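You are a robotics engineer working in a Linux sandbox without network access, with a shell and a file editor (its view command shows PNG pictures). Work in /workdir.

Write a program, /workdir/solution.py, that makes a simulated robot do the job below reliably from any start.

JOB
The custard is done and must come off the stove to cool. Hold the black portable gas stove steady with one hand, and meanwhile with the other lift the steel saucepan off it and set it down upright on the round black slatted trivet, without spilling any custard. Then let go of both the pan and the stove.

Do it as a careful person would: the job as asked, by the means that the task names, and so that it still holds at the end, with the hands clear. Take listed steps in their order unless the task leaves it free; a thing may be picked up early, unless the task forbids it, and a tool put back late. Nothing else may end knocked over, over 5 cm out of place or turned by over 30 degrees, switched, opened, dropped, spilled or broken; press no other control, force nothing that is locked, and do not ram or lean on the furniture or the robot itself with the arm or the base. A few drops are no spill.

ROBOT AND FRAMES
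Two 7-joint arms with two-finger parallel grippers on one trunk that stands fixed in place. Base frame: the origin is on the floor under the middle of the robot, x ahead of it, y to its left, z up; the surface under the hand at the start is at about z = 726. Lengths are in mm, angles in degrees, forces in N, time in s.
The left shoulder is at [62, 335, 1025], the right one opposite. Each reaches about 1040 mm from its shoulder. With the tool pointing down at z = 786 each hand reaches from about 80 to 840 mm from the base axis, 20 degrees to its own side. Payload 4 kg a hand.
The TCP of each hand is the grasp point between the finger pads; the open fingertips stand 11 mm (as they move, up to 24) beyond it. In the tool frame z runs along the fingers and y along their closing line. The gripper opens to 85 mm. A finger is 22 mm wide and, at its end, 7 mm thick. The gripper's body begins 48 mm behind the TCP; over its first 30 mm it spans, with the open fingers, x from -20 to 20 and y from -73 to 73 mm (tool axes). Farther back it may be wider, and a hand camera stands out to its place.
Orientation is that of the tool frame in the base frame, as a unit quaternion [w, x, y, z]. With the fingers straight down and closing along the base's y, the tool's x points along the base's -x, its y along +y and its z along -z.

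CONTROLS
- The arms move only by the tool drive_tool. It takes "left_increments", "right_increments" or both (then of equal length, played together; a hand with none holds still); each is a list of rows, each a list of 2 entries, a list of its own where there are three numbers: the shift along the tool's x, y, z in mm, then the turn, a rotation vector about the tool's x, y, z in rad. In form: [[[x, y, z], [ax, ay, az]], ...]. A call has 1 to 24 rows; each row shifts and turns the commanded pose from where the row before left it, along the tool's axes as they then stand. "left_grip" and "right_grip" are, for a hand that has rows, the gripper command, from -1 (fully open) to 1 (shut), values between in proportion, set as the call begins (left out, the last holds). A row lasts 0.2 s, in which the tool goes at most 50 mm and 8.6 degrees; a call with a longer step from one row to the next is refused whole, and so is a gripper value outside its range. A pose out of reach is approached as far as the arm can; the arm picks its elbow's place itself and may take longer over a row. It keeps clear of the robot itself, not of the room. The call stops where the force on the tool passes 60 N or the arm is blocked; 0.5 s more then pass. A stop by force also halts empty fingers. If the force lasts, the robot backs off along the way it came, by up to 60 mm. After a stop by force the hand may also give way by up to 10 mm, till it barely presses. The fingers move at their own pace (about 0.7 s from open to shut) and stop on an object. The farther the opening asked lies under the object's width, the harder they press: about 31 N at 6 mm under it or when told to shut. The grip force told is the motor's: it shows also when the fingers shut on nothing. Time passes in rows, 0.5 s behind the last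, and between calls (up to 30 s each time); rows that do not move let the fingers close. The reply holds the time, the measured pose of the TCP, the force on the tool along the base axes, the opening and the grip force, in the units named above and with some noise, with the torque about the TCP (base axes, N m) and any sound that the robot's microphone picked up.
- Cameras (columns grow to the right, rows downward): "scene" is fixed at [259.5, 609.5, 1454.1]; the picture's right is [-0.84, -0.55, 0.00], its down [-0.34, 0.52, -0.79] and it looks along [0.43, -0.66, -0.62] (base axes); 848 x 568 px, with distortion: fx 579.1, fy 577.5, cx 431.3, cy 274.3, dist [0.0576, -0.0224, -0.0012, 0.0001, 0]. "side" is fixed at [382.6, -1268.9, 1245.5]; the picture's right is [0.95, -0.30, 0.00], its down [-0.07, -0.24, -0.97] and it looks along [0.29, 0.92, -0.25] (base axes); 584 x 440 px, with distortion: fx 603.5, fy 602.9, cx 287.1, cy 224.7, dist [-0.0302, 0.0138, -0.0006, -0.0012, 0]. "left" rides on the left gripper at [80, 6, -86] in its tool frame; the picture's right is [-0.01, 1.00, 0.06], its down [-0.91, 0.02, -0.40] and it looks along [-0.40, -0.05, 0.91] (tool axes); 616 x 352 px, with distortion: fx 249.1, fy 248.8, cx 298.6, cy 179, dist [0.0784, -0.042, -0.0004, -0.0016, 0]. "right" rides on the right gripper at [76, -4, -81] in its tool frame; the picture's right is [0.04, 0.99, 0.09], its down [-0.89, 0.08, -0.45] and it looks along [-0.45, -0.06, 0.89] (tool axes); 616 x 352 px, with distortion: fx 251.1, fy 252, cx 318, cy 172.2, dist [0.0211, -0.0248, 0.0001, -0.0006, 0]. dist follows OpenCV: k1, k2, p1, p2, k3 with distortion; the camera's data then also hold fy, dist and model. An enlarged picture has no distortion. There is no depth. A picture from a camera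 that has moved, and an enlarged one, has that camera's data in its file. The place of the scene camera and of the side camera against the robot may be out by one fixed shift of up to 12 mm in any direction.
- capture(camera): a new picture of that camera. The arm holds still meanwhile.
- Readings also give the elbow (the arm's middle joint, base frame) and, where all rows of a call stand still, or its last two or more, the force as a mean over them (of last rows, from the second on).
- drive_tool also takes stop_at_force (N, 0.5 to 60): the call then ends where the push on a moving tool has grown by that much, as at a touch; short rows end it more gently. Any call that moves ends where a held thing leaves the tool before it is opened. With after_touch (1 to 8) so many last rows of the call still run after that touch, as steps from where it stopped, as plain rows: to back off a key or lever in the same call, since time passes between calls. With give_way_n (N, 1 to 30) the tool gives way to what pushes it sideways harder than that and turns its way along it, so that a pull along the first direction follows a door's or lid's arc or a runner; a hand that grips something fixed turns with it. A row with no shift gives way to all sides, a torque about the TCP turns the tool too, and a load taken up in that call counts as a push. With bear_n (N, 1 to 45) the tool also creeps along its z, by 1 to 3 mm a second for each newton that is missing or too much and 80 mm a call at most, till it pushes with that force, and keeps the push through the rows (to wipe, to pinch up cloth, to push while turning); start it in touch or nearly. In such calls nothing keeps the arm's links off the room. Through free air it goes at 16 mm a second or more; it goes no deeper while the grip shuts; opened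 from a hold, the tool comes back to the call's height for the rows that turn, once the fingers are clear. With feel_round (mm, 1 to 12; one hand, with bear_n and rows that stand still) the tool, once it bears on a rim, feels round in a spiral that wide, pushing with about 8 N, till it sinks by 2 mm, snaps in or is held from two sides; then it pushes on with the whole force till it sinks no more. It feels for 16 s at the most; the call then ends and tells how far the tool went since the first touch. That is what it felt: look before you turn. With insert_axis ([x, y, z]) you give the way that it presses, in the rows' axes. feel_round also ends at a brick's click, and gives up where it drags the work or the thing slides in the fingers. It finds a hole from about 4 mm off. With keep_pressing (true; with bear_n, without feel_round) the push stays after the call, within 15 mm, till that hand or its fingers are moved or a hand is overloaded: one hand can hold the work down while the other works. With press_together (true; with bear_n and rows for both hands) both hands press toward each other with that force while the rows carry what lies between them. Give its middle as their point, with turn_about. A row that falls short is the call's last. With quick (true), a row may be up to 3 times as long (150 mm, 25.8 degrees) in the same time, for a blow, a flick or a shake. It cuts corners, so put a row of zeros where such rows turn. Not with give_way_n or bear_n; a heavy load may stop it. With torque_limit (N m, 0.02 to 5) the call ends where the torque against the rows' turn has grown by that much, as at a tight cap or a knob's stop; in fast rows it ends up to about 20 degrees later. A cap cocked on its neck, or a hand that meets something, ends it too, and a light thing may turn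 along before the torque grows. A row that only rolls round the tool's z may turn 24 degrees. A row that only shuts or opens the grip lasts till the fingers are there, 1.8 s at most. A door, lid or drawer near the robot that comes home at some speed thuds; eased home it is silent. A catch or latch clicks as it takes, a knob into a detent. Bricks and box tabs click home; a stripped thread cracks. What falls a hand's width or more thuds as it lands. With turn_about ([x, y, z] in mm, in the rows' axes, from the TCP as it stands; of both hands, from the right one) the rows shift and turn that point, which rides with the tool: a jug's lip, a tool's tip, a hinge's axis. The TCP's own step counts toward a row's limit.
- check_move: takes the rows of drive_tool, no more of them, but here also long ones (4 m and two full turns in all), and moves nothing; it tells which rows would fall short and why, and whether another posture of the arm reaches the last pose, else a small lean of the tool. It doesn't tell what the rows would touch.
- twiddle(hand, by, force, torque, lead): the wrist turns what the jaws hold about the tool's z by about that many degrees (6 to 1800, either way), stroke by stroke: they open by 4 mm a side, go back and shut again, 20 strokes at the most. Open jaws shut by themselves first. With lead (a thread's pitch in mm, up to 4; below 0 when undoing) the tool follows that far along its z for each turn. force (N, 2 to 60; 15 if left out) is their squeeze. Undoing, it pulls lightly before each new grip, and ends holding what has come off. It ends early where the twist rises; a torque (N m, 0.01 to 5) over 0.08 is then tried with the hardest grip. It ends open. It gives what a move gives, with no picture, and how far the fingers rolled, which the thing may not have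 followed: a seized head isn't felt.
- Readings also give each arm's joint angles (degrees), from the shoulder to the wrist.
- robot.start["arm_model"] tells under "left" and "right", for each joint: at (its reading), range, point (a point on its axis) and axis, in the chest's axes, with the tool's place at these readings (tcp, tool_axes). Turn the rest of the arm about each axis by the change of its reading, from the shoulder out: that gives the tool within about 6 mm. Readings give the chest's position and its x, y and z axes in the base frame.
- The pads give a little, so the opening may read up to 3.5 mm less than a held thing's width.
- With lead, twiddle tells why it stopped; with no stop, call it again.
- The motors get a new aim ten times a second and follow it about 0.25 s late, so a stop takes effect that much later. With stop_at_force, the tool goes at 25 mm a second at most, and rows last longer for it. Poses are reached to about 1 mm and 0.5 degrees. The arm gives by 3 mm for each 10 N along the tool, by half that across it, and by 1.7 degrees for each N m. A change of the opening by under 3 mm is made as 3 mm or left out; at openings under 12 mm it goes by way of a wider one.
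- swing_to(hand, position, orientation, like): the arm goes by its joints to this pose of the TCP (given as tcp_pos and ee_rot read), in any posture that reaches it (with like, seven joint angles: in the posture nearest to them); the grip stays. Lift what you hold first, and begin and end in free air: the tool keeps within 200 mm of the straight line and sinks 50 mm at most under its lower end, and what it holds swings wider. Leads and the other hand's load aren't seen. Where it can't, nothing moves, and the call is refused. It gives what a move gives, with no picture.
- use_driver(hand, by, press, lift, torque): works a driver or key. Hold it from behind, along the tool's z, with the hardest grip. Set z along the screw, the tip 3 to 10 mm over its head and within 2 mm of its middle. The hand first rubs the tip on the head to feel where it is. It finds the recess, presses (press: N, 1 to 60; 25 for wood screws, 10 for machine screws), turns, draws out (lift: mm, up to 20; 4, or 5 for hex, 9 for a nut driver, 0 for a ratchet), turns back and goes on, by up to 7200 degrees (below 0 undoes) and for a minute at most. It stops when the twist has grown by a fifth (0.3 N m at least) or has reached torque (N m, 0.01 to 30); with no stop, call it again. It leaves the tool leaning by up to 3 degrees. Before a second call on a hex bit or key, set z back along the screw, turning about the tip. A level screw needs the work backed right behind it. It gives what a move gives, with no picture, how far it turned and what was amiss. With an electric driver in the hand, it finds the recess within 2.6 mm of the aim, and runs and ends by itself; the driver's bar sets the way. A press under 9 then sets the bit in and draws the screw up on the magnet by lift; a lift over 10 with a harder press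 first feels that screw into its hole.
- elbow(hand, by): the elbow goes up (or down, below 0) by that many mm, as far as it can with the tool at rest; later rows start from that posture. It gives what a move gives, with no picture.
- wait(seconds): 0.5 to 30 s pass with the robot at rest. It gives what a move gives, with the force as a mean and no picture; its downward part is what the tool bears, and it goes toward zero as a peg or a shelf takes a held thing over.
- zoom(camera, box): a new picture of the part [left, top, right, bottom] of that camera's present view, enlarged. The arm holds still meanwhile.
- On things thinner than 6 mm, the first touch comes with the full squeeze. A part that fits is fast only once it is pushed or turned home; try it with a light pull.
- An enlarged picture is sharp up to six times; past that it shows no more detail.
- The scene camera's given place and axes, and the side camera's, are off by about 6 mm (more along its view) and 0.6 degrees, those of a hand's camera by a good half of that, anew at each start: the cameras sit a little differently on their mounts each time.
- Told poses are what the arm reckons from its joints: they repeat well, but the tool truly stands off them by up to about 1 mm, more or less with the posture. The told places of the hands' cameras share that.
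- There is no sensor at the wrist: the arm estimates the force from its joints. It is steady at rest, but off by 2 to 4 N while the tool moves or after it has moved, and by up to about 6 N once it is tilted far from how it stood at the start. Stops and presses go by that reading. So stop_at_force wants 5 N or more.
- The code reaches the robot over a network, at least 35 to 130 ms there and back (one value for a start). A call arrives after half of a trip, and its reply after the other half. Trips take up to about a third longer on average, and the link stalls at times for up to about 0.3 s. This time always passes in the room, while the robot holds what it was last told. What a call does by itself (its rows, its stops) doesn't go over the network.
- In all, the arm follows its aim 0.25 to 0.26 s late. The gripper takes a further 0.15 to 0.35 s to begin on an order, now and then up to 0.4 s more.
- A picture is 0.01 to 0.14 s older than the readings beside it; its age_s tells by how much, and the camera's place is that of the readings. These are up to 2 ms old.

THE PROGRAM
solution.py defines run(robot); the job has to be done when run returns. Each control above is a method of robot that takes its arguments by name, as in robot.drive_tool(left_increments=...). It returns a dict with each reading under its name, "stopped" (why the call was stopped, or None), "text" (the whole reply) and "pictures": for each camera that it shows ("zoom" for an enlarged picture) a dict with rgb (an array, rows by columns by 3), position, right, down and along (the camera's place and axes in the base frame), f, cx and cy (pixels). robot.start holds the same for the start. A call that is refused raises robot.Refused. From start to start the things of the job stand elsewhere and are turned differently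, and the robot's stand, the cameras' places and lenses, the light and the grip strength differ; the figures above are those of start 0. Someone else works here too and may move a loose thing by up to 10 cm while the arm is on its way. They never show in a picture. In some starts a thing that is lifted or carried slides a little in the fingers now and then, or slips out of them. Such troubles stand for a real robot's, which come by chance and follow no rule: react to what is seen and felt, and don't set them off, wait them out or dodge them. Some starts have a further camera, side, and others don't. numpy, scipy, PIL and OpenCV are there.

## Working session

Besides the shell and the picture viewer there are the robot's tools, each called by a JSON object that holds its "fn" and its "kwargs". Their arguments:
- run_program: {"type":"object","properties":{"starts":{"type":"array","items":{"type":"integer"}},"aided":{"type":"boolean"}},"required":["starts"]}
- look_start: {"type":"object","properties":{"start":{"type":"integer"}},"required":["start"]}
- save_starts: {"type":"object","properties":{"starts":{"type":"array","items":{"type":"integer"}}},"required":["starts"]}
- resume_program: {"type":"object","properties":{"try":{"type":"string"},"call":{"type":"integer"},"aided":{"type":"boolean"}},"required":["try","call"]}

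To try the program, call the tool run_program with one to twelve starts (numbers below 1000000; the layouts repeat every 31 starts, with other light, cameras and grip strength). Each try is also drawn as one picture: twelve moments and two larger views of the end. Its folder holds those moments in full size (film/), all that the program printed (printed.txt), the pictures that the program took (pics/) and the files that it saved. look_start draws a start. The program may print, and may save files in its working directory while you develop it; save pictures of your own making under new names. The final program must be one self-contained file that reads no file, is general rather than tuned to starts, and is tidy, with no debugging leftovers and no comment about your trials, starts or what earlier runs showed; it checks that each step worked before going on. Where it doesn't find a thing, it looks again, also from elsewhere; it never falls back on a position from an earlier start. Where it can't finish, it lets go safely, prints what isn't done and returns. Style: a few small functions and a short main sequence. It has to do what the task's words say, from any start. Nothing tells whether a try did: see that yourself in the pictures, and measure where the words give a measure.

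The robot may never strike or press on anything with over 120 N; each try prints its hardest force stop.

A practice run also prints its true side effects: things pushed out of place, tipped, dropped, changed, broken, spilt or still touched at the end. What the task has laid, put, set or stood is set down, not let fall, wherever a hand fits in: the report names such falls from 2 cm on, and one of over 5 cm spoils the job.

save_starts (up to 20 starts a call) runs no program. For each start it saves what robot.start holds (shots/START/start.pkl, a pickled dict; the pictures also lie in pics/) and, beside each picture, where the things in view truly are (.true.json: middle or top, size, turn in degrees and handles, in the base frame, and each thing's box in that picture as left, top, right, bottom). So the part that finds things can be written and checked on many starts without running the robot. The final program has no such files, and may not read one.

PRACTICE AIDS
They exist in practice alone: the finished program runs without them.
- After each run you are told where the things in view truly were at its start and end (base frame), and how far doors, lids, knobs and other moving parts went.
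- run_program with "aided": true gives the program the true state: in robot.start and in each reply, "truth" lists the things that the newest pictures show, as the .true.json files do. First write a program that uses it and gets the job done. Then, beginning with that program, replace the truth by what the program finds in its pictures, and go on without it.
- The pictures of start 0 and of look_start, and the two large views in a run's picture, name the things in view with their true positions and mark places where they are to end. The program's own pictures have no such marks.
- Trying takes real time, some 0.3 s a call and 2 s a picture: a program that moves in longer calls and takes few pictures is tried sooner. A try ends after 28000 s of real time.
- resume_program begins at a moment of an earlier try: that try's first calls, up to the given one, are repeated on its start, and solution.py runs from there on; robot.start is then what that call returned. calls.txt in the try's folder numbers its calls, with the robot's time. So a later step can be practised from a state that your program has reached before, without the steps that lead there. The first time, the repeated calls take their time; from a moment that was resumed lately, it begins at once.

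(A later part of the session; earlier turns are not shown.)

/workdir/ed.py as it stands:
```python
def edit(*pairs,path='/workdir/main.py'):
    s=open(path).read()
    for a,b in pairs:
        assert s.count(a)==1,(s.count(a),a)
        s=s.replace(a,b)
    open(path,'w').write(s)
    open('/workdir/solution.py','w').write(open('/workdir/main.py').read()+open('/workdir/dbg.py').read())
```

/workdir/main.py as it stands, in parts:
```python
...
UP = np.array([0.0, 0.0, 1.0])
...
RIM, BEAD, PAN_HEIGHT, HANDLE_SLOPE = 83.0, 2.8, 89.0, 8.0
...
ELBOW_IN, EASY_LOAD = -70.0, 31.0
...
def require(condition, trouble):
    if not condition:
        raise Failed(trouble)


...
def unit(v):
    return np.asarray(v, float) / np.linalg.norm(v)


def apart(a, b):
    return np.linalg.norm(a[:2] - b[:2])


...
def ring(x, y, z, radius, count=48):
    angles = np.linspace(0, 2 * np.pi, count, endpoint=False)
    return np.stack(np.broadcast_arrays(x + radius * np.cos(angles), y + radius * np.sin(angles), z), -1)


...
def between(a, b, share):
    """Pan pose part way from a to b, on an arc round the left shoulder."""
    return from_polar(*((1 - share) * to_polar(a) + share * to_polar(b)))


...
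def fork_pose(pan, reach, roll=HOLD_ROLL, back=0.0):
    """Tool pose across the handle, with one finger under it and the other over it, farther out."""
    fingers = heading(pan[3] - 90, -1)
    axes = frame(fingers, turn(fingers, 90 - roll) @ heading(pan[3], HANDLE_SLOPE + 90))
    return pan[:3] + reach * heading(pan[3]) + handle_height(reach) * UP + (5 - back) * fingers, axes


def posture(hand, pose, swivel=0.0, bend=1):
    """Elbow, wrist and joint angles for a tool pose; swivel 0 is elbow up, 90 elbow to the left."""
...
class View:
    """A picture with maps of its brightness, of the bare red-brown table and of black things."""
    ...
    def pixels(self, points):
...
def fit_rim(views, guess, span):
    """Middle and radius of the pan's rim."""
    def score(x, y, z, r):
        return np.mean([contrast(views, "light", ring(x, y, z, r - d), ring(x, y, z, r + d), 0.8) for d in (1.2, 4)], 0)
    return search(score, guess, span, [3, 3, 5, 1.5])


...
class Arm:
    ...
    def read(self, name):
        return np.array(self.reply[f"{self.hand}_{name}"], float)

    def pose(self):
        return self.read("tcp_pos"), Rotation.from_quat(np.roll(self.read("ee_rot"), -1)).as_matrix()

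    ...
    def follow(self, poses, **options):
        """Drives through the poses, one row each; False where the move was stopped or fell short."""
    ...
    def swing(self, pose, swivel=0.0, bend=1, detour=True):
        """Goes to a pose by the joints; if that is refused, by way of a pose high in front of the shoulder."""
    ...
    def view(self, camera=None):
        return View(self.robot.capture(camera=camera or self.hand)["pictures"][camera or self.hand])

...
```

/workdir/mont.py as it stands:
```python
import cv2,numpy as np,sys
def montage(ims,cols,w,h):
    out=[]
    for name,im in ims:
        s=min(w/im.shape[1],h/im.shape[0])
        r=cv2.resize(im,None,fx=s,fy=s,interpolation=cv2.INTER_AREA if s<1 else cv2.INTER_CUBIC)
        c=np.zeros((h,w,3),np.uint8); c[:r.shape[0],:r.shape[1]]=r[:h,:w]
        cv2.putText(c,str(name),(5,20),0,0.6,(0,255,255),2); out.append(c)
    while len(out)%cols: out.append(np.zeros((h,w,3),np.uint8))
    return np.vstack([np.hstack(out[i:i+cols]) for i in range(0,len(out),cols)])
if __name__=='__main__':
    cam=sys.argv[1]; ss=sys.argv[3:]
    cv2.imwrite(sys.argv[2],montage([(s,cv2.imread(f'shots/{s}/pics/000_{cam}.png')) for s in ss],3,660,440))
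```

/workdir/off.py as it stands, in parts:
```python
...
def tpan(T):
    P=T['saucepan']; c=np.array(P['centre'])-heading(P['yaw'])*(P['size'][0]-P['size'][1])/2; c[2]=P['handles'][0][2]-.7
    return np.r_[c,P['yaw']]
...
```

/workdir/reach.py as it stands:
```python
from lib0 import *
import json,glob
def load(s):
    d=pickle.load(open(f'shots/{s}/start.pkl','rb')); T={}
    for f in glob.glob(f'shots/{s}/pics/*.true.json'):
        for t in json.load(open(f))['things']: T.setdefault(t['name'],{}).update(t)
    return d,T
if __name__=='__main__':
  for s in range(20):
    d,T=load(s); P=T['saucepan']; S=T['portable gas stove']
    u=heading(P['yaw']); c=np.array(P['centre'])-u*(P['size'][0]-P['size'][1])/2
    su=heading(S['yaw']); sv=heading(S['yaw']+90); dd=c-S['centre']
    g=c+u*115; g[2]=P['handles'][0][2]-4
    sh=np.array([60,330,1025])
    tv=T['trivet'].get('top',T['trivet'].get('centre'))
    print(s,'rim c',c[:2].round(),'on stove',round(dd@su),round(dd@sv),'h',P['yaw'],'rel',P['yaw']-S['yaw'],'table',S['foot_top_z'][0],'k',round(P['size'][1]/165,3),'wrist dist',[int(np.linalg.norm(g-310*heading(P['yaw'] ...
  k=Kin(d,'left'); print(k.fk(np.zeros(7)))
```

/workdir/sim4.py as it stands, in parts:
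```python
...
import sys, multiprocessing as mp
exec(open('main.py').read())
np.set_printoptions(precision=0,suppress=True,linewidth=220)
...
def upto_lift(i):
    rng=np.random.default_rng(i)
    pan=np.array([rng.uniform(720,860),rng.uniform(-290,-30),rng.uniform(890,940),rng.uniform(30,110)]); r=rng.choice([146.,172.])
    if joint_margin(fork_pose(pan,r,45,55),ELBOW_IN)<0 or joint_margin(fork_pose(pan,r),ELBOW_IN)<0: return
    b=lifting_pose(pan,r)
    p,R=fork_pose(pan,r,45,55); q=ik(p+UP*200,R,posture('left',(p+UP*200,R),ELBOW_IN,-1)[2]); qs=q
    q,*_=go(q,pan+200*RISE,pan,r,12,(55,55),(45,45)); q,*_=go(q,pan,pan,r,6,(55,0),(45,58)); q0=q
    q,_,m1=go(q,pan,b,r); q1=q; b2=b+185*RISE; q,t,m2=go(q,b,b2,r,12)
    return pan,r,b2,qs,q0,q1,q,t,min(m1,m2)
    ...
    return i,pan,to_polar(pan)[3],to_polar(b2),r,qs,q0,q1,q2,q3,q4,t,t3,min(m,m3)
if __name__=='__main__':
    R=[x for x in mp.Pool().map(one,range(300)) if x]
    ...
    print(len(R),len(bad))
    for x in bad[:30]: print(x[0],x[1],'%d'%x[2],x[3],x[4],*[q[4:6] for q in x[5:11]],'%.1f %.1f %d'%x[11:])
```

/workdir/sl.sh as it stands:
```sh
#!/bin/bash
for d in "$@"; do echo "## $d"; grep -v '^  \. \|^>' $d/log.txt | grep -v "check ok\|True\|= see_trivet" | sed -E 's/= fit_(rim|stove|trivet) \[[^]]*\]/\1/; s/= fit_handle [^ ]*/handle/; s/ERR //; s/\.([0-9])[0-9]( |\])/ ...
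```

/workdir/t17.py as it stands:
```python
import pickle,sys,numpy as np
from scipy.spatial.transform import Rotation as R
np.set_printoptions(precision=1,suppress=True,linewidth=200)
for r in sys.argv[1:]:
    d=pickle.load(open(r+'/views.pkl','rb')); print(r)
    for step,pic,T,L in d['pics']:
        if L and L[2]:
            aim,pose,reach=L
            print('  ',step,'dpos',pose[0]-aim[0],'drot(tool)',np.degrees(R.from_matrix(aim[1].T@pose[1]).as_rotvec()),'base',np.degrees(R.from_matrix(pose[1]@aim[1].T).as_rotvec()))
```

```bash
cd /workdir && cat > sim8.py <<'E'
src=open('sim4.py').read().split("if __name__")[0]
import sys
LIM=sys.argv[1]; BEND=float(sys.argv[2])
src=src.replace("open('main.py').read()","open('main.py').read().replace('max(yaw, 136)','max(yaw, %s)')"%LIM)
src=src.replace("posture('left',(p+UP*200,R),ELBOW_IN,-1)[2]","posture('left',(p+UP*200,R),ELBOW_IN,-1 if posture('left',(p+UP*200,R),ELBOW_IN,-1)[2][4]>BEND else 1)[2]")
exec(src)
if __name__=='__main__':
    R=[x for x in mp.Pool().map(one,range(600)) if x]
    bad=[x for x in R if not(x[10][5]<0 and abs(x[10][4])<90)]
    print('LIM',LIM,BEND,len(R),len(bad),'yaw<92:',sum(x[1][3]<92 for x in bad),'load pct',np.percentile([max(x[11:13]) for x in R],[50,80,90,95]).round(1).tolist(),'bad polar',sorted(int(x[2]) for x in bad)[:25])
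    for x in [x for x in bad if x[1][3]<95][:6]: print('   ',x[0],x[1],'%d'%x[2],x[3],x[4],*[q[4:6] for q in x[5:11]],'%.1f %.1f %d'%x[11:])
E
for a in "136 -999" "125 -999" "125 -90" "125 -110" "125 -75"; do python3 sim8.py $a; done
```

```text
LIM 136 -999.0 545 106 yaw<92: 12 load pct [30.5, 31.7, 33.6, 35.4] bad polar [71, 73, 124, 125, 126, 127, 127, 127, 127, 128, 129, 129, 129, 129, 130, 130, 131, 132, 132, 132, 132, 132, 132, 132, 132]
    9 [ 842. -215.  920.   92.] 127 [ 923.  -35. 1107.  136.] 172.0 [-97.  -5.] [-117.   -6.] [-120.  -23.] [-118.  -24.] [-174.   98.] [-149.   62.] 34.0 33.6 0
    56 [ 822. -286.  939.   88.] 126 [ 949.  -39. 1126.  136.] 146.0 [-147.  -11.] [-163.  -12.] [-163.  -24.] [-159.  -26.] [-158.   90.] [-152.   59.] 36.5 36.4 11
    163 [ 833. -283.  918.   94.] 132 [ 956.  -38. 1105.  136.] 146.0 [-153.  -23.] [-163.  -25.] [-163.  -26.] [-159.  -26.] [-163.   92.] [-153.   63.] 37.1 37.0 10
    168 [ 758. -280.  931.   95.] 135 [ 897.  -41. 1118.  136.] 146.0 [-149.  -22.] [-161.  -20.] [-161.  -16.] [-153.  -18.] [-161.   92.] [-153.   61.] 32.3 32.1 12
    178 [ 827. -278.  890.   91.] 129 [ 948.  -38. 1077.  136.] 146.0 [-138.  -15.] [-150.  -19.] [-152.  -27.] [-147.  -25.] [-172.   95.] [-155.   67.] 36.7 36.4 2
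    237 [ 787. -268.  900.   93.] 132 [ 911.  -39. 1087.  136.] 146.0 [-140.  -18.] [-152.  -18.] [-153.  -20.] [-146.  -20.] [-170.   95.] [-154.   65.] 33.6 33.4 4
LIM 125 -999.0 545 104 yaw<92: 10 load pct [30.7, 32.0, 33.5, 35.1] bad polar [124, 125, 126, 127, 127, 127, 127, 128, 129, 129, 129, 129, 130, 130, 131, 132, 132, 132, 132, 132, 132, 132, 132, 132, 133]
    9 [ 842. -215.  920.   92.] 127 [ 923.  -35. 1107.  127.] 172.0 [-97.  -5.] [-117.   -6.] [-121.    3.] [-104.    8.] [-176.   99.] [-149.   62.] 33.5 33.4 0
    56 [ 822. -286.  939.   88.] 126 [ 949.  -39. 1126.  127.] 146.0 [-147.  -11.] [-163.  -12.] [-163.   -6.] [-153.   -8.] [-159.   91.] [-152.   59.] 36.2 36.2 11
    163 [ 833. -283.  918.   94.] 132 [ 956.  -38. 1105.  132.] 146.0 [-153.  -23.] [-163.  -25.] [-163.  -19.] [-157.  -19.] [-163.   92.] [-154.   62.] 36.8 36.7 10
    168 [ 758. -280.  931.   95.] 135 [ 897.  -41. 1118.  136.] 146.0 [-149.  -22.] [-161.  -20.] [-161.  -16.] [-153.  -17.] [-161.   92.] [-153.   61.] 32.3 32.1 12
    178 [ 827. -278.  890.   91.] 129 [ 948.  -38. 1077.  129.] 146.0 [-138.  -15.] [-150.  -19.] [-151.  -14.] [-143.  -12.] [-173.   96.] [-155.   66.] 36.2 36.1 1
    237 [ 787. -268.  900.   93.] 132 [ 911.  -39. 1087.  133.] 146.0 [-140.  -18.] [-152.  -18.] [-152.  -14.] [-144.  -13.] [-170.   95.] [-155.   65.] 33.4 33.2 4
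LIM 125 -90.0 545 3 yaw<92: 1 load pct [30.7, 32.0, 33.5, 35.1] bad polar [129, 130, 132]
    504 [ 722. -284.  920.   87.] 130 [ 873.  -43. 1107.  130.] 172.0 [89.  7.] [98. 20.] [109.  22.] [115.   9.] [211.  72.] [211.  62.] 30.9 29.6 -36
LIM 125 -110.0 545 10 yaw<92: 2 load pct [30.7, 32.0, 33.5, 35.1] bad polar [125, 127, 127, 129, 129, 132, 134, 134, 136, 137]
    9 [ 842. -215.  920.   92.] 127 [ 923.  -35. 1107.  127.] 172.0 [-97.  -5.] [-117.   -6.] [-121.    3.] [-104.    8.] [-176.   99.] [-149.   62.] 33.5 33.4 0
    424 [ 824. -224.  904.   93.] 129 [ 914.  -36. 1091.  129.] 172.0 [-109.   -8.] [-123.  -10.] [-125.   -3.] [-112.   -1.] [-178.   98.] [-150.   64.] 32.6 32.5 -3
    557 [ 835. -188.  894.   93.] 127 [ 902.  -34. 1081.  127.] 146.0 [-97.  -8.] [-108.  -13.] [-106.   -4.] [-98.  11.] [-181.   96.] [-155.   66.] 32.7 32.7 -5
    580 [ 726. -264.  893.   88.] 129 [ 863.  -42. 1080.  130.] 146.0 [-98. -10.] [-107.  -12.] [-106.   -3.] [-100.   14.] [-181.   96.] [-155.   66.] 30.0 30.0 -5
    581 [ 799. -281.  915.   85.] 125 [ 929.  -40. 1102.  125.] 146.0 [-104.   -6.] [-120.   -9.] [-122.   -1.] [-107.    1.] [-175.   97.] [-154.   63.] 34.6 34.6 0
LIM 125 -75.0 545 10 yaw<92: 2 load pct [30.7, 32.0, 33.5, 35.1] bad polar [124, 129, 129, 129, 130, 130, 132, 132, 132, 134]
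    212 [ 800. -213.  914.   93.] 129 [ 888.  -36. 1101.  129.] 172.0 [91.  7.] [97. 21.] [108.  22.] [114.   9.] [211.  72.] [210.  63.] 32.1 30.8 -35
    282 [ 807. -244.  926.   87.] 124 [ 913.  -38. 1113.  125.] 146.0 [106.   5.] [103.  23.] [110.  25.] [109.  10.] [208.  68.] [207.  61.] 35.0 33.6 -33
    504 [ 722. -284.  920.   87.] 130 [ 873.  -43. 1107.  130.] 172.0 [89.  7.] [98. 20.] [109.  22.] [115.   9.] [211.  72.] [211.  62.] 30.9 29.6 -36
    594 [ 758. -173.  917.   94.] 129 [ 860.  -36. 1104.  129.] 146.0 [104.   9.] [105.  25.] [105.  25.] [105.  11.] [208.  71.] [206.  63.] 31.2 29.6 -32
```

```bash
cd /workdir && cat t16.py; cat off.py
```

```text
from off import *
from mont import montage
ims=[]
for run in sys.argv[1:]:
    d=pickle.load(open(f'{run}/views.pkl','rb'))
    k=(d['scene']['rim'][2]-d['scene']['top'])/109
    for step,p,T,aim in d['pics']:
        if step=='pan_still_there':
            v=View(p); t=tpan(T); r,q=fit_rim([v],[*t[:3],RIM*k],[110,110,0,0]); r2,q2=fit_rim([v],[*t[:3],RIM*k],[12,12,10,0])
            print(run,r[:3]-t[:3],'%.2f'%q,r2[:3]-t[:3],'%.2f'%q2)
            im=p['rgb'][...,::-1].copy()
            for c,col in((t,(0,255,0)),(r,(0,0,255))):
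                for u,w in zip(*v.pixels(ring(*c[:3],RIM*k))): cv2.circle(im,(int(np.clip(u,-9,999)),int(np.clip(w,-9,999))),2,col)
            ims.append((run[5:],im)); break
cv2.imwrite('v/m.png',montage(ims[:6],3,520,300))
import pickle,sys
from main import *
np.set_printoptions(precision=1,suppress=True,linewidth=200)
def tpan(T):
    P=T['saucepan']; c=np.array(P['centre'])-heading(P['yaw'])*(P['size'][0]-P['size'][1])/2; c[2]=P['handles'][0][2]-.7
    return np.r_[c,P['yaw']]
def rebuild(run):
    d=pickle.load(open(f'runs/{run}/views.pkl','rb'))
    views=[];n=0
    for step,p,T,aim in d['pics']:
        if step in('find_stove','find_trivet','find_pan') and 'dist' in p and n==0:
            views.append(View(p)); n+=step=='find_pan'
    s=Scene(None,None,views); vars(s).update(d['scene'])
    s.room=Room(views,s.table,s.stove,s.trivet)
    return s,tpan(d['T0']),d
def heightmap(s,d):
    h=(s.room.distance==0).sum(2)*10
    im=cv2.applyColorMap(np.clip(h*255/260,0,255).astype(np.uint8),cv2.COLORMAP_JET); im[h==0]=30
    im=cv2.resize(im[::-1,::-1],None,fx=5,fy=5,interpolation=0)
    px=lambda p:(int(im.shape[1]-1-(p[1]+400+5)/2),int(im.shape[0]-1-(p[0]-100+5)/2))
    for n,t in d['T0'].items():
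        if len(t.get('size',[]))==3 and 'yaw' in t and 'centre' in t:
            c=placed(*t['centre'],t['yaw'],np.array([[1,1,0],[1,-1,0],[-1,-1,0],[-1,1,0]])*t['size']/2)
            cv2.polylines(im,[np.array([px(q) for q in c])],True,(255,255,255),1); cv2.putText(im,str(int(t['size'][2])),px(t['centre']),0,.4,(255,255,255))
    return im,px
```

```bash
cd /workdir && cat > t18.py <<'E'
from off import *
from mont import montage
ims=[]
for run in sys.argv[1:]:
    d=pickle.load(open(f'{run}/views.pkl','rb'))
    for step,p,T,aim in d['pics']:
        if step=='pan_still_there':
            v=View(p); t=tpan(T); eye=np.array(p['position']); right=aim is None
            r,q=fit_rim([v],[*t[:3],RIM],[110,110,15*right,0])
            print(run,'R' if right else 'L',r[:3]-t[:3],'%.2f'%q,'across %.1f'%np.linalg.norm(np.cross(unit(r[:3]-eye),t[:3]-r[:3])),'eye',eye-t[:3])
            if right:
                im=p['rgb'][...,::-1].copy()
                for c,col in((t,(0,255,0)),(r,(0,0,255))):
                    for u,w in zip(*v.pixels(ring(*c[:3],RIM))): cv2.circle(im,(int(np.clip(u,-9,999)),int(np.clip(w,-9,999))),2,col)
                ims.append((run[5:],im))
cv2.imwrite('v/m.png',montage(ims[:9],3,520,300))
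E
python3 t18.py runs/019_* runs/020_*
```

```text
runs/019_start38 R [ 19.2  26.2 -20.9] 0.25 across 9.2 eye [-184.7 -144.7  108.9]
runs/019_start38 L [ 5.7 -0.3  0. ] 0.29 across 5.0 eye [-81.6 132.2 116.1]
runs/020_start35 R [ 22.2  25.2 -19.5] 0.30 across 4.1 eye [-181.8 -179.2  115.4]
runs/020_start35 L [-4.5 -5.7  0. ] 0.17 across 7.3 eye [-118.   100.9  108.1]
runs/020_start41 R [ -1.8 -16.7  12.2] 0.31 across 11.6 eye [-165.8 -177.2  135.6]
runs/020_start41 L [-3.7 -0.2  0. ] 0.22 across 3.2 eye [-100.3  121.3  108.1]
runs/020_start42 R [ -8.  -12.7  11.1] 0.36 across 6.0 eye [-178.8 -139.8  133.9]
runs/020_start42 L [3.6 0.1 0. ] 0.19 across 3.4 eye [-68.5 141.1 107.9]
runs/020_start43 R [ 20.   16.7 -11.5] 0.25 across 1.4 eye [-187.2 -157.7  124.5]
runs/020_start43 L [-5.8  2.2  0. ] 0.17 across 4.5 eye [-100.2  120.8  109.6]
runs/020_start46 R [-1.1 -1.1 -1.9] 0.22 across 2.4 eye [-195.  -133.4  105.9]
runs/020_start46 L [ 0.9 -4.9  0. ] 0.18 across 3.0 eye [-71.8 131.5 101.4]
runs/020_start47 R [ 15.9  11.9 -17.9] 0.27 across 6.1 eye [-192.6 -147.5  125.8]
runs/020_start47 L [4.6 2.6 0. ] 0.13 across 5.3 eye [-80.9 136.2 116.9]
runs/020_start48 R [ 10.5  11.6 -11.7] 0.26 across 3.4 eye [-171.3 -197.7  128.5]
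runs/020_start48 L [3.9 3.  0. ] 0.23 across 4.8 eye [-124.    93.9  104.8]
```

View /workdir/v/m.png

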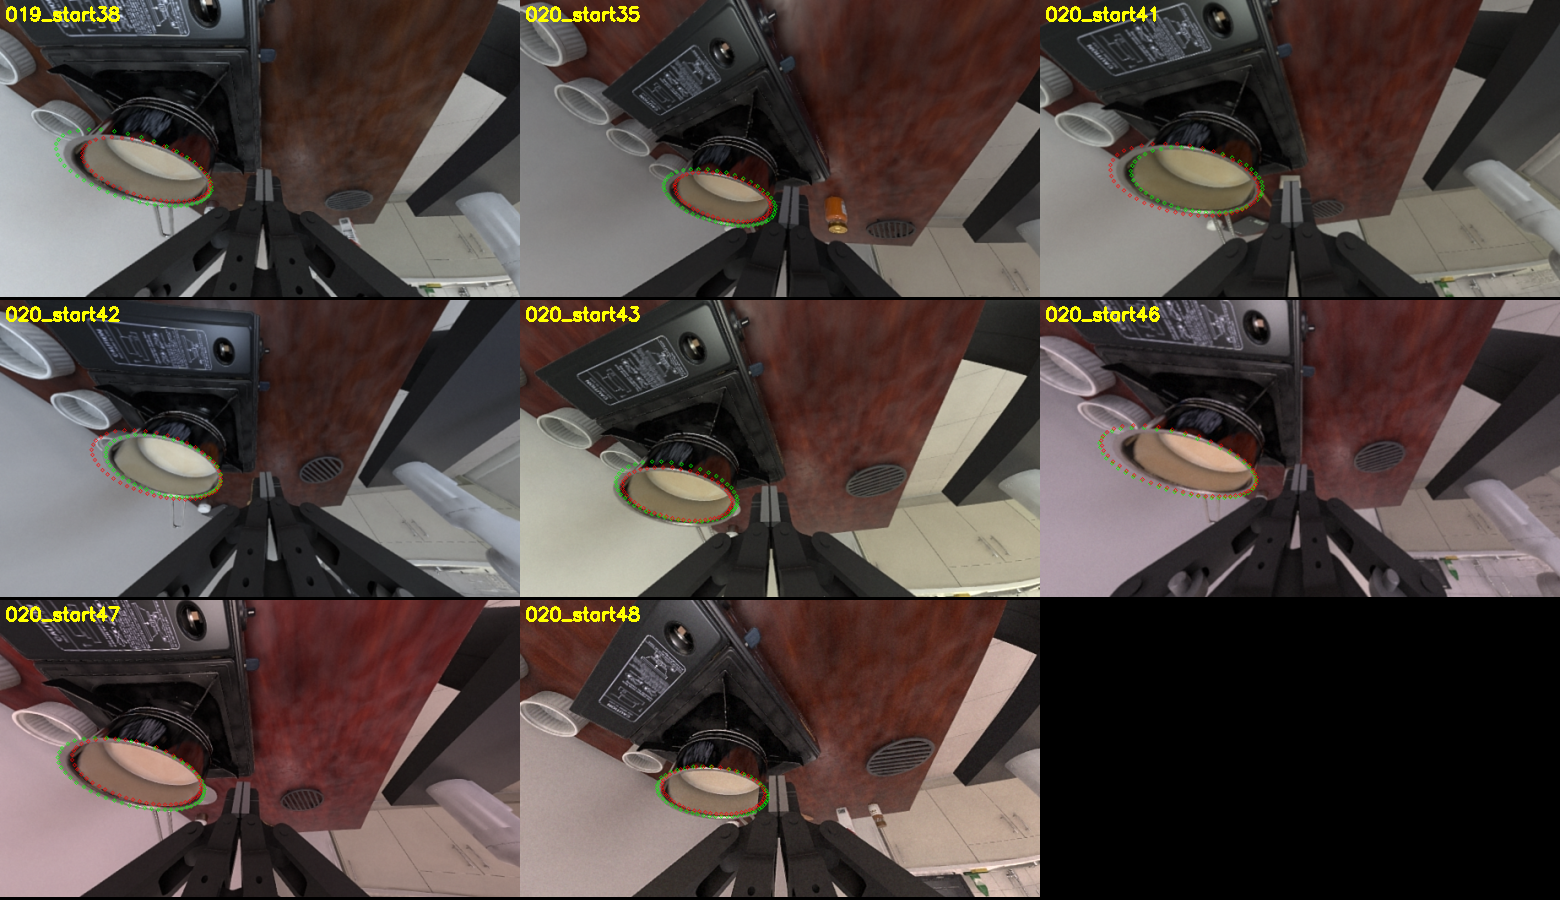

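```bash
cd /workdir && cp main.py main_v2.py && python3 - <<'E'
from ed import edit
edit(
('''def posture(hand, pose, swivel=0.0, bend=1):''','''def posture(hand, pose, swivel=0.0):'''),
('''    for way, sign in ((upper, np.sign(upper[:2] @ out[:2])), (span * out - upper, 1), (axes[:, 2], bend)):
        local = link.T @ unit(way)
''','''    for way, bend in ((upper, np.sign(upper[:2] @ out[:2])), (span * out - upper, 1), (axes[:, 2], None)):
        local = link.T @ unit(way)
        sign = bend or np.sign(local[0])  # the wrist bends whichever way twists the forearm less
'''),
('''    def swing(self, pose, swivel=0.0, bend=1, detour=True):''','''    def swing(self, pose, swivel=0.0, detour=True):'''),
('''like=posture(self.hand, pose, swivel, bend)[2]''','''like=posture(self.hand, pose, swivel)[2]'''),
('''self.swing(pose, swivel, bend, detour=False)''','''self.swing(pose, swivel, detour=False)'''),
('''ELBOW_IN, bend=-1)''','''ELBOW_IN)'''),
('''117 - joints[5])''','''117 - abs(joints[5]))'''),
('''    best_yaw = max(yaw, 136)
''','''    best_yaw = max(yaw, 125)  # any farther, and the wrist passes its straight posture and may flip over
'''),
('''            if self.follow([fork_pose(between(start, goal, s), self.reach) for s in shares]):
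                if legs == 1:
                    return
            else:
                require("held thing" in str(self.reply["stopped"]), "the arm was stopped while it moved the pan")
''','''            done = self.follow([fork_pose(between(start, goal, s), self.reach) for s in shares])
            require(done or "held thing" in str(self.reply["stopped"]), "the arm was stopped while it moved the pan")
            if self.rest is not None:
                self.aim = self.pose()  # a stop under load leaves the told pose uncertain
            if done and legs == 1:
                return
'''),
('''    rim, quality = fit_rim([arm.view()], [*scene.rim, RIM * scene.size], [110, 110, height_doubt, 0])
    arm.missed = scene.rim if quality > 0.12 and apart(rim, scene.rim) > 18 + height_doubt else None
''','''    view = arm.view()
    rim, quality = fit_rim([view], [*scene.rim, RIM * scene.size], [110, 110, height_doubt, 0])
    off_sight = np.linalg.norm(np.cross(unit(rim[:3] - view.picture["position"]), rim[:3] - scene.rim))
    arm.missed = scene.rim if quality > 0.12 and off_sight > 14 + height_doubt else None
'''),
)
E
grep -n "bend" main.py
```

```text
118:    for way, bend in ((upper, np.sign(upper[:2] @ out[:2])), (span * out - upper, 1), (axes[:, 2], None)):
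120:        sign = bend or np.sign(local[0])  # the wrist bends whichever way twists the forearm less
```

{"fn": "run_program", "kwargs": {"starts": [46,35,50], "aided": true}}

```text
start 46: the program ran to its end; ended at 149 s after 69 calls; force stops 0; side effects: none; picture: runs/021_start46/film.png
truly, at the start (base frame, mm): portable gas stove middle [783.0, -147.0, 738.0], turned -104.0 degrees; saucepan middle [833.0, -58.0, 847.0], turned 59.0 degrees; trivet top [442.0, 142.0, 709.0], turned 20.0 degrees; cartridge lever middle [620.0, -187.0, 754.0], slid to 0.0 (shut 0.0, open 22.0); trivet middle [442.0, 142.0, 701.0], turned 20.0 degrees; gas knob middle [613.0, -238.0, 732.0], turned to 0.0 degrees (shut 0.0, open 160.0); lid middle [767.0, 171.0, 780.0], turned 111.0 degrees
truly, at the end (base frame, mm): portable gas stove middle [783.0, -147.0, 738.0], turned -104.0 degrees; saucepan middle [500.0, 189.0, 760.0], turned 40.0 degrees; trivet top [442.0, 142.0, 709.0], turned 20.0 degrees; cartridge lever middle [620.0, -187.0, 754.0], slid to 0.1 (shut 0.0, open 22.0); gas knob middle [613.0, -238.0, 732.0], turned to 0.0 degrees (shut 0.0, open 160.0); cartridge lid middle [754.0, -286.0, 767.0], turned to -0.0 degrees (shut 0.0, open 100.0); pan support tray middle [796.0, -118.0, 777.0], turned -104.0 degrees; gas cartridge middle [752.0, -272.0, 738.0], turned 76.0 degrees; trivet middle [442.0, 142.0, 701.0], turned 20.0 degrees; spoon rest middle [653.0, -444.0, 705.0], turned -34.0 degrees; whisk middle [464.0, -499.0, 711.0], turned -86.0 degrees; lid middle [611.0, -520.0, 780.0], turned 49.0 degrees; lid middle [767.0, 171.0, 780.0], turned 111.0 degrees; vanilla jar middle [611.0, -520.0, 739.0], turned 49.0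 degrees; dried yeast jar middle [767.0, 171.0, 739.0], turned 111.0 degrees
truly, parts that move: cartridge lever slides from 0 (shut) to 22 (open) mm: 0 at the start, 0 to 0.1 on the way, 0.1 at the end; gas knob turns from 0 (shut) to 160 (open) degrees: 0 at the start, 0 to 0 on the way, 0 at the end; cartridge lid turns from 0 (shut) to 100 (open) degrees: -0 at the start, -0 to -0 on the way, -0 at the end; dial turns from 0 (shut) to 355 (open) degrees: 0 at the start, 0 to 0 on the way, 0 at the end
The pan stands on the trivet.

start 35: the program ran to its end; ended at 149 s after 67 calls; force stops 0; side effects: none; picture: runs/021_start35/film.png
truly, at the start (base frame, mm): portable gas stove middle [738.0, -197.0, 755.0], turned -82.0 degrees; saucepan middle [752.0, -95.0, 864.0], turned 81.0 degrees; trivet top [418.0, 401.0, 726.0], turned 96.0 degrees; lid middle [597.0, 179.0, 801.0], turned -149.0 degrees; apricot jam jar middle [597.0, 179.0, 757.0], turned -149.0 degrees; whisk middle [348.0, -570.0, 728.0], turned -96.0 degrees; trivet middle [418.0, 401.0, 717.0], turned 96.0 degrees; spoon rest middle [480.0, -610.0, 722.0], turned -73.0 degrees; cornflour bag middle [411.0, -850.0, 767.0], turned 81.0 degrees
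truly, at the end (base frame, mm): portable gas stove middle [738.0, -197.0, 755.0], turned -82.0 degrees; saucepan middle [444.0, 471.0, 777.0], turned 73.0 degrees; trivet top [418.0, 401.0, 726.0], turned 96.0 degrees; cartridge lever middle [602.0, -296.0, 771.0], slid to 0.1 (shut 0.0, open 22.0); gas knob middle [615.0, -346.0, 748.0], turned to 0.0 degrees (shut 0.0, open 160.0); pan support tray middle [740.0, -165.0, 794.0], turned -82.0 degrees; cartridge lid middle [764.0, -337.0, 784.0], turned to -0.0 degrees (shut 0.0, open 100.0); gas cartridge middle [758.0, -326.0, 755.0], turned 98.0 degrees; whisk middle [348.0, -570.0, 728.0], turned -96.0 degrees; trivet middle [418.0, 401.0, 717.0], turned 96.0 degrees; spoon rest middle [480.0, -610.0, 722.0], turned -73.0 degrees; lid middle [597.0, 179.0, 801.0], turned -149.0 degrees
truly, parts that move: cartridge lever slides from 0 (shut) to 22 (open) mm: 0 at the start, 0 to 0.1 on the way, 0.1 at the end; cartridge lid turns from 0 (shut) to 100 (open) degrees: -0 at the start, -0 to -0 on the way, -0 at the end; gas knob turns from 0 (shut) to 160 (open) degrees: 0 at the start, 0 to 0 on the way, 0 at the end
The pan stands on the trivet.

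start 50: the program ran to its end; ended at 175 s after 78 calls; force stops 0; side effects: none; picture: runs/021_start50/film.png
truly, at the start (base frame, mm): portable gas stove middle [854.0, -175.0, 764.0], turned -72.0 degrees; saucepan middle [865.0, -81.0, 875.0], turned 84.0 degrees; trivet top [703.0, 251.0, 735.0], turned 110.0 degrees
truly, at the end (base frame, mm): portable gas stove middle [854.0, -175.0, 764.0], turned -72.0 degrees; saucepan middle [716.0, 326.0, 787.0], turned 80.0 degrees; trivet top [703.0, 251.0, 735.0], turned 110.0 degrees; cartridge lever middle [736.0, -297.0, 780.0], slid to 0.1 (shut 0.0, open 22.0); gas knob middle [757.0, -345.0, 758.0], turned to 0.0 degrees (shut 0.0, open 160.0); pan support tray middle [850.0, -143.0, 804.0], turned -72.0 degrees; cartridge lid middle [905.0, -310.0, 793.0], turned to -0.0 degrees (shut 0.0, open 100.0); gas cartridge middle [896.0, -299.0, 764.0], turned 108.0 degrees; whisk middle [528.0, -550.0, 737.0], turned -87.0 degrees; trivet middle [703.0, 251.0, 726.0], turned 110.0 degrees; spoon rest middle [699.0, -598.0, 731.0], turned -29.0 degrees
truly, parts that move: cartridge lever slides from 0 (shut) to 22 (open) mm: 0 at the start, 0 to 0.1 on the way, 0.1 at the end; cartridge lid turns from 0 (shut) to 100 (open) degrees: -0 at the start, -0 to -0 on the way, -0 at the end; gas knob turns from 0 (shut) to 160 (open) degrees: 0 at the start, 0 to 0 on the way, 0 at the end; kitchen scale tare button slides from 0 (shut) to 2 (open) mm: -0 at the start, -0 to -0 on the way, -0 at the end; dial turns from 0 (shut) to 355 (open) degrees: 0 at the start, 0 to 0 on the way, 0 at the end
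The pan stands on the trivet.
```

```bash
cd /workdir && ./sl.sh runs/021_* ; python3 t17.py runs/021_*; for s in 46 50; do cat runs/021_start$s/log.txt | cut -c1-130 | sed -n '/> grip_pan/,$p' | grep "^  \." | sed -n '7,22p'; done
```

```text
## runs/021_start35
 rim 0.75; stove 0.84; rim 0.31;hold uv [39.7 -120.8] size 1.005 table -0.9 rim [-1.6 -0.8 1.1]; trivet 0.77; trivet 0.99; trivet 1.0; trivet 0.46;trivet [2.0 -3.4]; rim 0.71; handle 0.4;pan [-0.3 -2.4 1.6 -0.7] depth 2.2; plan_grip 144.7 0 None; rim 0.17; fit_slip [-0. -3. 4.] 0.11;slip true [4.0 -0.8 1.8] yaw -0.1 tilt 1; trivet 1.0; trivet 0.44; goal [420.0 397.5 812.7 72.6] 62.0 2; trivet 0.28; fit_slip [-0. -6. 3.] 0.12;slip true [3.6 -2.1 0.6] yaw 0.5 tilt 1; rim 0.52;final [4.3 -0.7] tilt 0;
## runs/021_start46
 rim 0.77; stove 0.87; rim 0.27;hold uv [34.0 -118.2] size 0.989 table 0.0 rim [-1.1 -3.7 -2.0]; trivet 0.56; trivet 0.67; trivet 0.99; trivet 0.37;trivet [1.0 0.6]; rim 0.7; handle 0.4;pan [0.4 -1.9 -1.1 -0.2] depth 2.2; plan_grip 141.7 0 None; rim 0.17; fit_slip [-2. -7. -1.] 0.11;slip true [3.0 -5.3 -0.2] yaw 3.3 tilt 4; trivet 0.98; trivet 0.36; goal [443.0 142.6 794.7 35.9] 62.0 2; trivet 0.13; trivet 0.26; trivet 0.36; fit_slip [2. -11. 2.] 0.14;slip true [0.9 -5.1 0.1] yaw 3.4 tilt 1; rim 0.59;final [2.0 0.0] tilt 0;
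## runs/021_start50
 rim 0.76; stove 0.78; rim 0.22;hold uv [40.9 -115.9] size 0.992 table 2.2 rim [0.5 -3.6 0.3]; trivet 0.73; trivet 0.56; trivet 0.71; trivet 0.69;trivet [-0.3 2.4]; rim 0.74; handle 0.4;pan [1.0 -3.5 1.3 -0.2] depth 2.2; plan_grip 170.0 0 None; rim 0.15; fit_slip [1. -12. -4.] 0.11;slip true [8.7 -1.3 0.8] yaw 0.7 tilt 2; trivet 0.77; trivet 0.71; goal [702.6 253.4 823.6 79.2] 86.0 2; trivet 0.35; fit_slip [-2. 1. 0.] 0.12;slip true [2.6 2.2 -0.4] yaw -0.2 tilt 0; goal [702.6 253.4 823.6 79.2] 86.0 2; trivet 0.36; fit_slip [-3. -7. -5.] 0.11;slip true [2.3 0.2 0.4] yaw 0.7 tilt 0; rim 0.54;final [0.0 1.6] tilt 0;
runs/021_start35
   see_slip dpos [0.6 0.4 0.9] drot(tool) [-0.1 -0.  -0.1] base [-0.1  0.1 -0. ]
   watch_trivet dpos [0. 0. 0.] drot(tool) [0. 0. 0.] base [0. 0. 0.]
   watch_trivet dpos [0. 0. 0.] drot(tool) [0. 0. 0.] base [0. 0. 0.]
   glimpse_trivet dpos [ 0.1 -0.1  0.5] drot(tool) [ 0.  -0.2  0.1] base [0.1 0.1 0.1]
   see_slip dpos [ 0.1 -0.1  0.5] drot(tool) [ 0.  -0.2  0.1] base [0.1 0.1 0.1]
runs/021_start46
   see_slip dpos [ 0.   0.  -0.1] drot(tool) [0. 0. 0.] base [0. 0. 0.]
   watch_trivet dpos [0. 0. 0.] drot(tool) [0. 0. 0.] base [0. 0. 0.]
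   watch_trivet dpos [0. 0. 0.] drot(tool) [0. 0. 0.] base [0. 0. 0.]
   glimpse_trivet dpos [-0.3  0.5  0.4] drot(tool) [-0.  -0.1  0.1] base [ 0.1 -0.1  0. ]
   watch_trivet dpos [-0.3  0.5  0.4] drot(tool) [-0.  -0.1  0.1] base [ 0.1 -0.1  0. ]
   watch_trivet dpos [-0.3  0.5  0.4] drot(tool) [-0.  -0.1  0.1] base [ 0.1 -0.1  0. ]
   see_slip dpos [-0.3  0.5  0.4] drot(tool) [-0.  -0.1  0.1] base [ 0.1 -0.1  0. ]
runs/021_start50
   see_slip dpos [0.  0.  0.2] drot(tool) [0.2 0.  0. ] base [ 0.  -0.1  0.1]
   watch_trivet dpos [0. 0. 0.] drot(tool) [0. 0. 0.] base [0. 0. 0.]
   watch_trivet dpos [0. 0. 0.] drot(tool) [0. 0. 0.] base [0. 0. 0.]
   glimpse_trivet dpos [ 0.2 -0.3  0.2] drot(tool) [-0.  -0.1  0. ] base [0.  0.1 0. ]
   see_slip dpos [ 0.2 -0.3  0.2] drot(tool) [-0.  -0.1  0. ] base [0.  0.1 0. ]
   glimpse_trivet dpos [-0.1  0.1  0.1] drot(tool) [ 0.   0.1 -0.2] base [-0.2 -0.1 -0. ]
   see_slip dpos [-0.1  0.1  0.1] drot(tool) [ 0.   0.1 -0.2] base [-0.2 -0.1 -0. ]
  . drive l 81.9 [873.8  -3.7 881. ] F [-1.5, -4.9, -2.5] op 72.5 0.1 q [ 45  87  60  75  -4 -61 -18] RF 12.8  
  . drive l 83.9 [873.   -3.7 881.1] F [-0.8, -2.7, -2.6] op 44.4 6.4 q [ 45  87  60  75  -4 -61 -17] RF 12.8  
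  . wait l 84.9 [873.   -3.7 881.1] F [-1.0, -3.0, -2.5] op 44.4 6.3 q [ 45  87  60  75  -4 -61 -17] RF 12.8  
  . drive l 88.7 [783.5  25.1 881.9] F [4.4, -4.4, -4.0] op 45.1 9.5 q [ 73  92  70  87 -61 -23  13] RF 13.0  
  . drive l 91.6 [782.5  24.9 906.3] F [0.3, -3.8, -16.1] op 48.0 18.6 q [ 73  89  70  89 -57 -22  14] RF 12.0  
  . wait l 92.7 [782.5  24.9 906.2] F [0.4, -3.8, -16.2] op 48.0 18.2 q [ 73  89  70  89 -57 -22  14] RF 11.9  
  . drive l 97.5 [ 784.2   33.4 1071.8] F [1.5, -4.0, -15.6] op 48.0 18.8 q [ 73  68  71  92 -41 -19  12] RF 11.8  
  . drive l 102.0 [ 724.5  162.8 1072.5] F [-1.6, -4.1, -18.2] op 48.0 18.2 q [ 40  48  54 119  23 -81  -4] RF 11.6  
  . elbow l 104.2 [ 724.4  162.6 1072.1] F [-2.2, -3.5, -18.0] op 48.0 18.3 q [ 12  37  12 118  25 -68  23] RF 13.4  
  . drive l 108.9 [ 619.7  252.3 1072.3] F [-2.2, -2.8, -17.2] op 48.0 17.2 q [ -9  34  16 126  62 -87  17] RF 11.8  
  . drive l 112.6 [ 496.2  310.1 1072.7] F [-2.0, -1.6, -19.0] op 48.0 18.4 q [ -29   35   18  127   94 -102   22] RF 13.2  
  . drive l 116.0 [495.7 311.1 932.9] F [-2.8, -2.6, -17.8] op 48.0 18.1 q [-34  57  11 125  95 -98  42] RF 13.1  
  . wait l 117.0 [495.4 311.6 933.3] F [-3.0, -3.0, -17.9] op 48.0 18.5 q [-34  57  11 125  95 -98  42] RF 13.1  
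  . wait l 118.8 [495.4 311.6 933.2] F [-3.0, -2.9, -17.9] op 48.0 17.9 q [-34  57  11 125  95 -98  42] RF 13.0  
  . drive l 121.5 [557.6 225.6 933.4] F [-2.6, -1.7, -16.7] op 48.0 18.4 q [-22  57   4 124  79 -92  40] RF 11.6  
  . drive l 124.5 [557.3 226.5 821.7] F [-3.1, -3.4, -16.9] op 48.0 18.2 q [-22  75   4 116  78 -96  50] RF 11.7  
  . drive l 83.7 [881.8  10.  915.7] F [3.7, -2.4, 2.2] op 72.4 0.1 q [ 60  94  79  74 -28 -23 -20] RF 12.0  
  . drive l 86.2 [881.5   9.5 915.2] F [0.8, -2.6, -6.7] op 46.0 14.7 q [ 60  94  80  74 -28 -23 -20] RF 12.5  
  . wait l 87.3 [881.3   9.4 915.6] F [0.8, -1.9, -6.5] op 46.0 14.4 q [ 60  94  80  74 -28 -22 -19] RF 12.5  
  . drive l 89.7 [826.9  27.8 916.1] F [2.8, -0.9, -10.4] op 46.0 14.3 q [ 70  98  85  81 -36 -10 -18] RF 12.5  
  . drive l 92.8 [826.5  26.9 941.2] F [3.1, -1.6, -13.8] op 46.0 15.0 q [ 70  93  83  82 -32 -11 -16] RF 12.7  
  . wait l 93.9 [826.5  26.9 941.4] F [3.0, -1.8, -14.1] op 46.0 14.9 q [ 70  93  83  82 -32 -11 -16] RF 12.7  
  . drive l 98.0 [ 826.2   34.5 1102.2] F [2.1, -2.0, -11.8] op 46.4 16.0 q [ 70  72  81  83 -20  -9 -10] RF 12.5  
  . drive l 103.3 [ 735.9  188.  1095.6] F [4.5, -2.2, -11.9] op 47.6 24.6 q [ 42  53  65 117  23 -86 -15] RF 12.7  
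  . elbow l 105.6 [ 736.7  189.2 1094.6] F [4.2, -0.7, -12.0] op 47.6 24.1 q [ 15  37  20 116  29 -71  16] RF 12.7  
  . drive l 111.4 [ 631.   440.1 1088.6] F [3.0, -3.4, -13.0] op 47.2 23.0 q [-10  31  31 131  46 -84  14] RF 12.3  
  . drive l 114.6 [630.2 435.  966.5] F [3.4, -0.3, -12.2] op 47.2 23.0 q [ -12   54   26  132   38 -105   26] RF 12.6  
  . wait l 115.8 [630.4 434.7 966.7] F [3.2, -0.6, -12.2] op 47.2 23.4 q [ -12   54   26  132   38 -105   26] RF 12.3  
  . wait l 117.3 [630.4 434.7 966.7] F [3.4, -0.5, -12.4] op 47.2 22.6 q [ -12   54   26  132   38 -105   26] RF 12.4  
  . drive l 120.3 [740.5 419.5 965.2] F [2.6, -2.6, -13.2] op 47.2 23.0 q [ -7  55  21 115  29 -87  19] RF 12.6  
  . drive l 123.4 [737.1 413.8 854.4] F [3.0, -2.7, -13.0] op 47.2 22.4 q [ -7  71  19 110  23 -96  24] RF 12.5  
  . drive l 128.6 [740.2 416.9 821.1] F [2.4, -0.1, -2.1] op 46.4 17.6 q [ -8  75  17 107  23 -97  23] RF 12.2  
```

View /workdir/runs/021_start50/film.png

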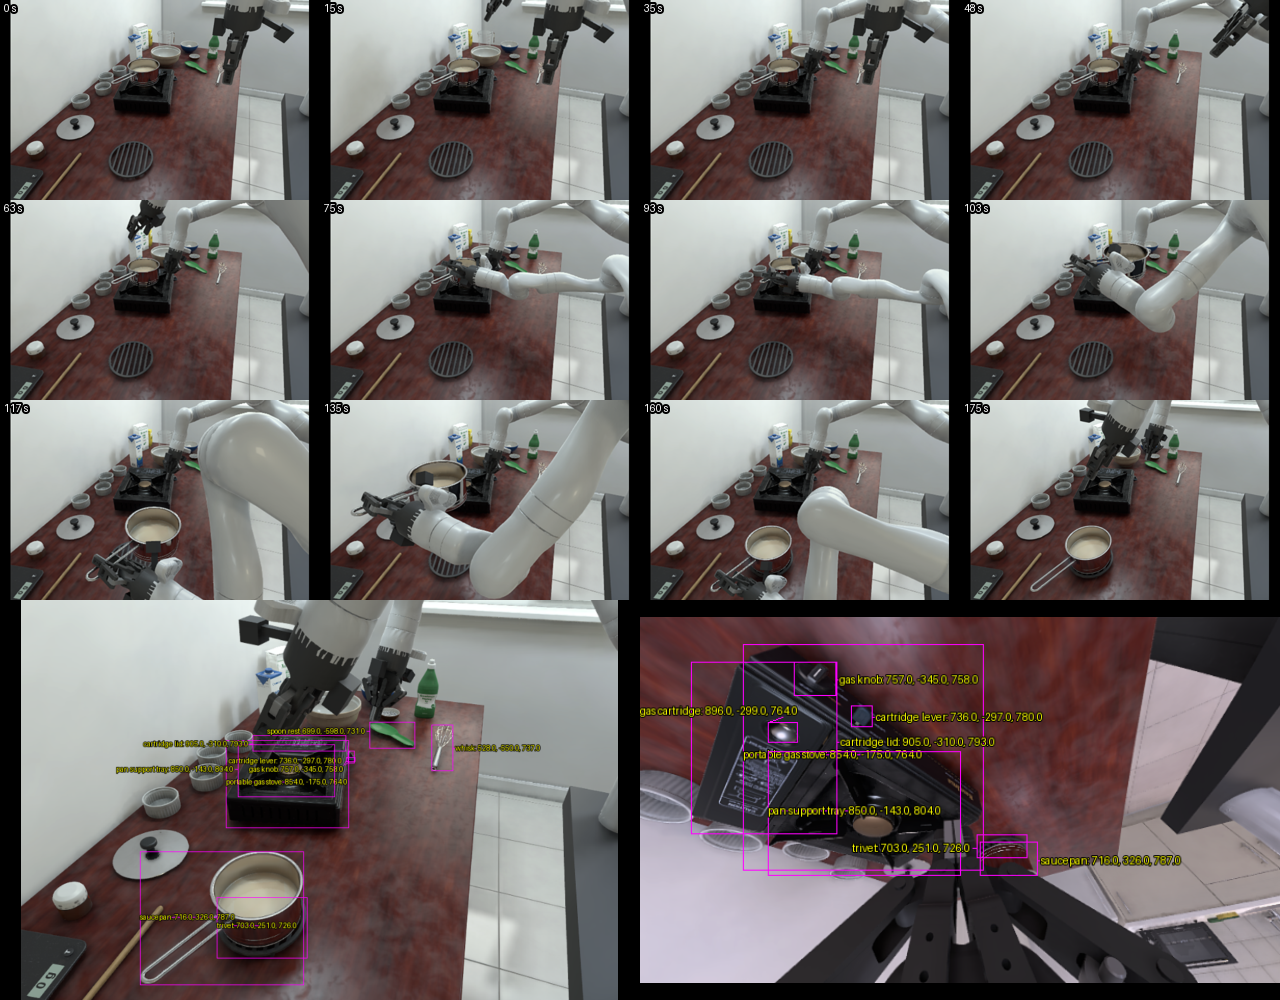

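```bash
cd /workdir && cat runs/021_start50/log.txt | cut -c1-200 | sed -n '/> grip_pan/,$p' | grep "^  \.\|goal" | sed -n '4,6p;20,40p'; grep -n "self.aim = self.pose()" main.py
```

```text
  . drive l 78.3 [826.9  15.4 916.6] F [3.6, -1.4, 2.0] op 72.4 0.1 q [ 68  95  81  86 -22 -27 -18] RF 12.4  
  . wait l 79.5 [826.9  15.4 916.4] F [3.3, -1.3, 2.2] op 72.4 0.0 q [ 68  95  81  86 -22 -26 -18] RF 12.0  
  . drive l 82.3 [882.   10.  915.9] F [2.2, -2.3, 1.5] op 72.4 0.0 q [ 61  96  83  74 -24 -21 -16] RF 12.2  
  . wait l 117.3 [630.4 434.7 966.7] F [3.4, -0.5, -12.4] op 47.2 22.6 q [ -12   54   26  132   38 -105   26] RF 12.4  
  . drive l 120.3 [740.5 419.5 965.2] F [2.6, -2.6, -13.2] op 47.2 23.0 q [ -7  55  21 115  29 -87  19] RF 12.6  
  . drive l 123.4 [737.1 413.8 854.4] F [3.0, -2.7, -13.0] op 47.2 22.4 q [ -7  71  19 110  23 -96  24] RF 12.5  
  . drive l 128.6 [740.2 416.9 821.1] F [2.4, -0.1, -2.1] op 46.4 17.6 q [ -8  75  17 107  23 -97  23] RF 12.2  
  . drive l 131.8 [741.1 423.6 958.2] F [4.7, -2.1, -12.6] op 46.4 17.2 q [ -6  56  22 114  29 -88  17] RF 12.3  
  . drive l 135.4 [ 740.1  423.3 1103.2] F [2.7, -1.3, -11.7] op 46.4 18.0 q [ -5  36  25 114  38 -70   9] RF 12.3  
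 = goal [702.69 253.45 823.69  79.21] 86.0 2
  . drive l 138.6 [ 631.1  439.8 1103.4] F [3.6, -3.5, -12.6] op 46.4 17.6 q [-10  30  29 131  46 -83  14] RF 12.4  
  . drive l 142.0 [630.4 435.5 967.6] F [3.1, -1.5, -10.5] op 47.2 23.7 q [ -15   53   23  132   39 -103   28] RF 12.3  
  . wait l 143.2 [630.3 435.6 967.7] F [3.1, -1.3, -10.3] op 47.2 23.1 q [ -15   53   23  132   39 -103   28] RF 12.2  
  . wait l 144.7 [630.3 435.6 967.7] F [3.3, -1.3, -10.4] op 47.2 23.4 q [ -15   53   23  132   39 -103   28] RF 12.5  
  . drive l 147.8 [738.7 419.7 963.9] F [2.7, -1.2, -11.4] op 47.2 22.9 q [ -7  54  20 115  29 -87  20] RF 12.3  
  . drive l 150.8 [738.6 415.9 855.1] F [3.2, -1.2, -12.2] op 47.2 23.2 q [ -9  71  17 110  25 -96  25] RF 12.6  
  . drive l 156.3 [738.9 418.  821.5] F [2.7, -0.9, -4.0] op 46.4 16.3 q [-10  75  15 107  24 -97  25] RF 12.0 STOP stopped in row 23 (left hand): the force on the tool changed by as much as  
  . drive l 158.1 [738.8 417.1 821.6] F [2.9, -0.8, 1.3] op 72.0 0.0 q [-10  75  15 107  24 -97  25] RF 11.9  
  . drive l 159.5 [738.5 416.8 821.3] F [2.8, -1.2, 1.8] op 72.0 0.2 q [ -6  76  20 107  22 -98  35] RF 11.7  
  . drive l 161.7 [684.6 428.  823.1] F [3.8, -3.5, 1.1] op 72.0 0.0 q [  -9   76   22  115   25 -107   38] RF 11.9  
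  . drive l 164.1 [ 684.8  427.8 1092.9] F [3.9, -2.1, 0.3] op 72.0 0.1 q [ -2  34  33 123  40 -80  22] RF 11.6  
  . swing l 171.8 [ 633.4  253.4 1131.4] F [3.2, -0.4, 0.9] op 72.0 0.1 q [ 10  16   0  79   5  57 -12] RF 12.0  
  . drive r 173.5 [ 757.2 -247.   877.2] F [-1.6, -0.2, 0.2] op 0.0 59.7 q [ -10   59  -26   48    5   66 -117] RF 0.2  
  . drive r 175.1 [ 656.9 -247.3  958.1] F [-0.3, -0.5, -0.5] op 0.0 60.6 q [ -17   42  -30   71    3   62 -119] RF -0.5  
324:                self.aim = self.pose()
352:        self.aim = self.pose() if self.reply["stopped"] else pose
390:                self.aim = self.pose()  # a stop under load leaves the told pose uncertain
409:        self.aim = self.pose()
```

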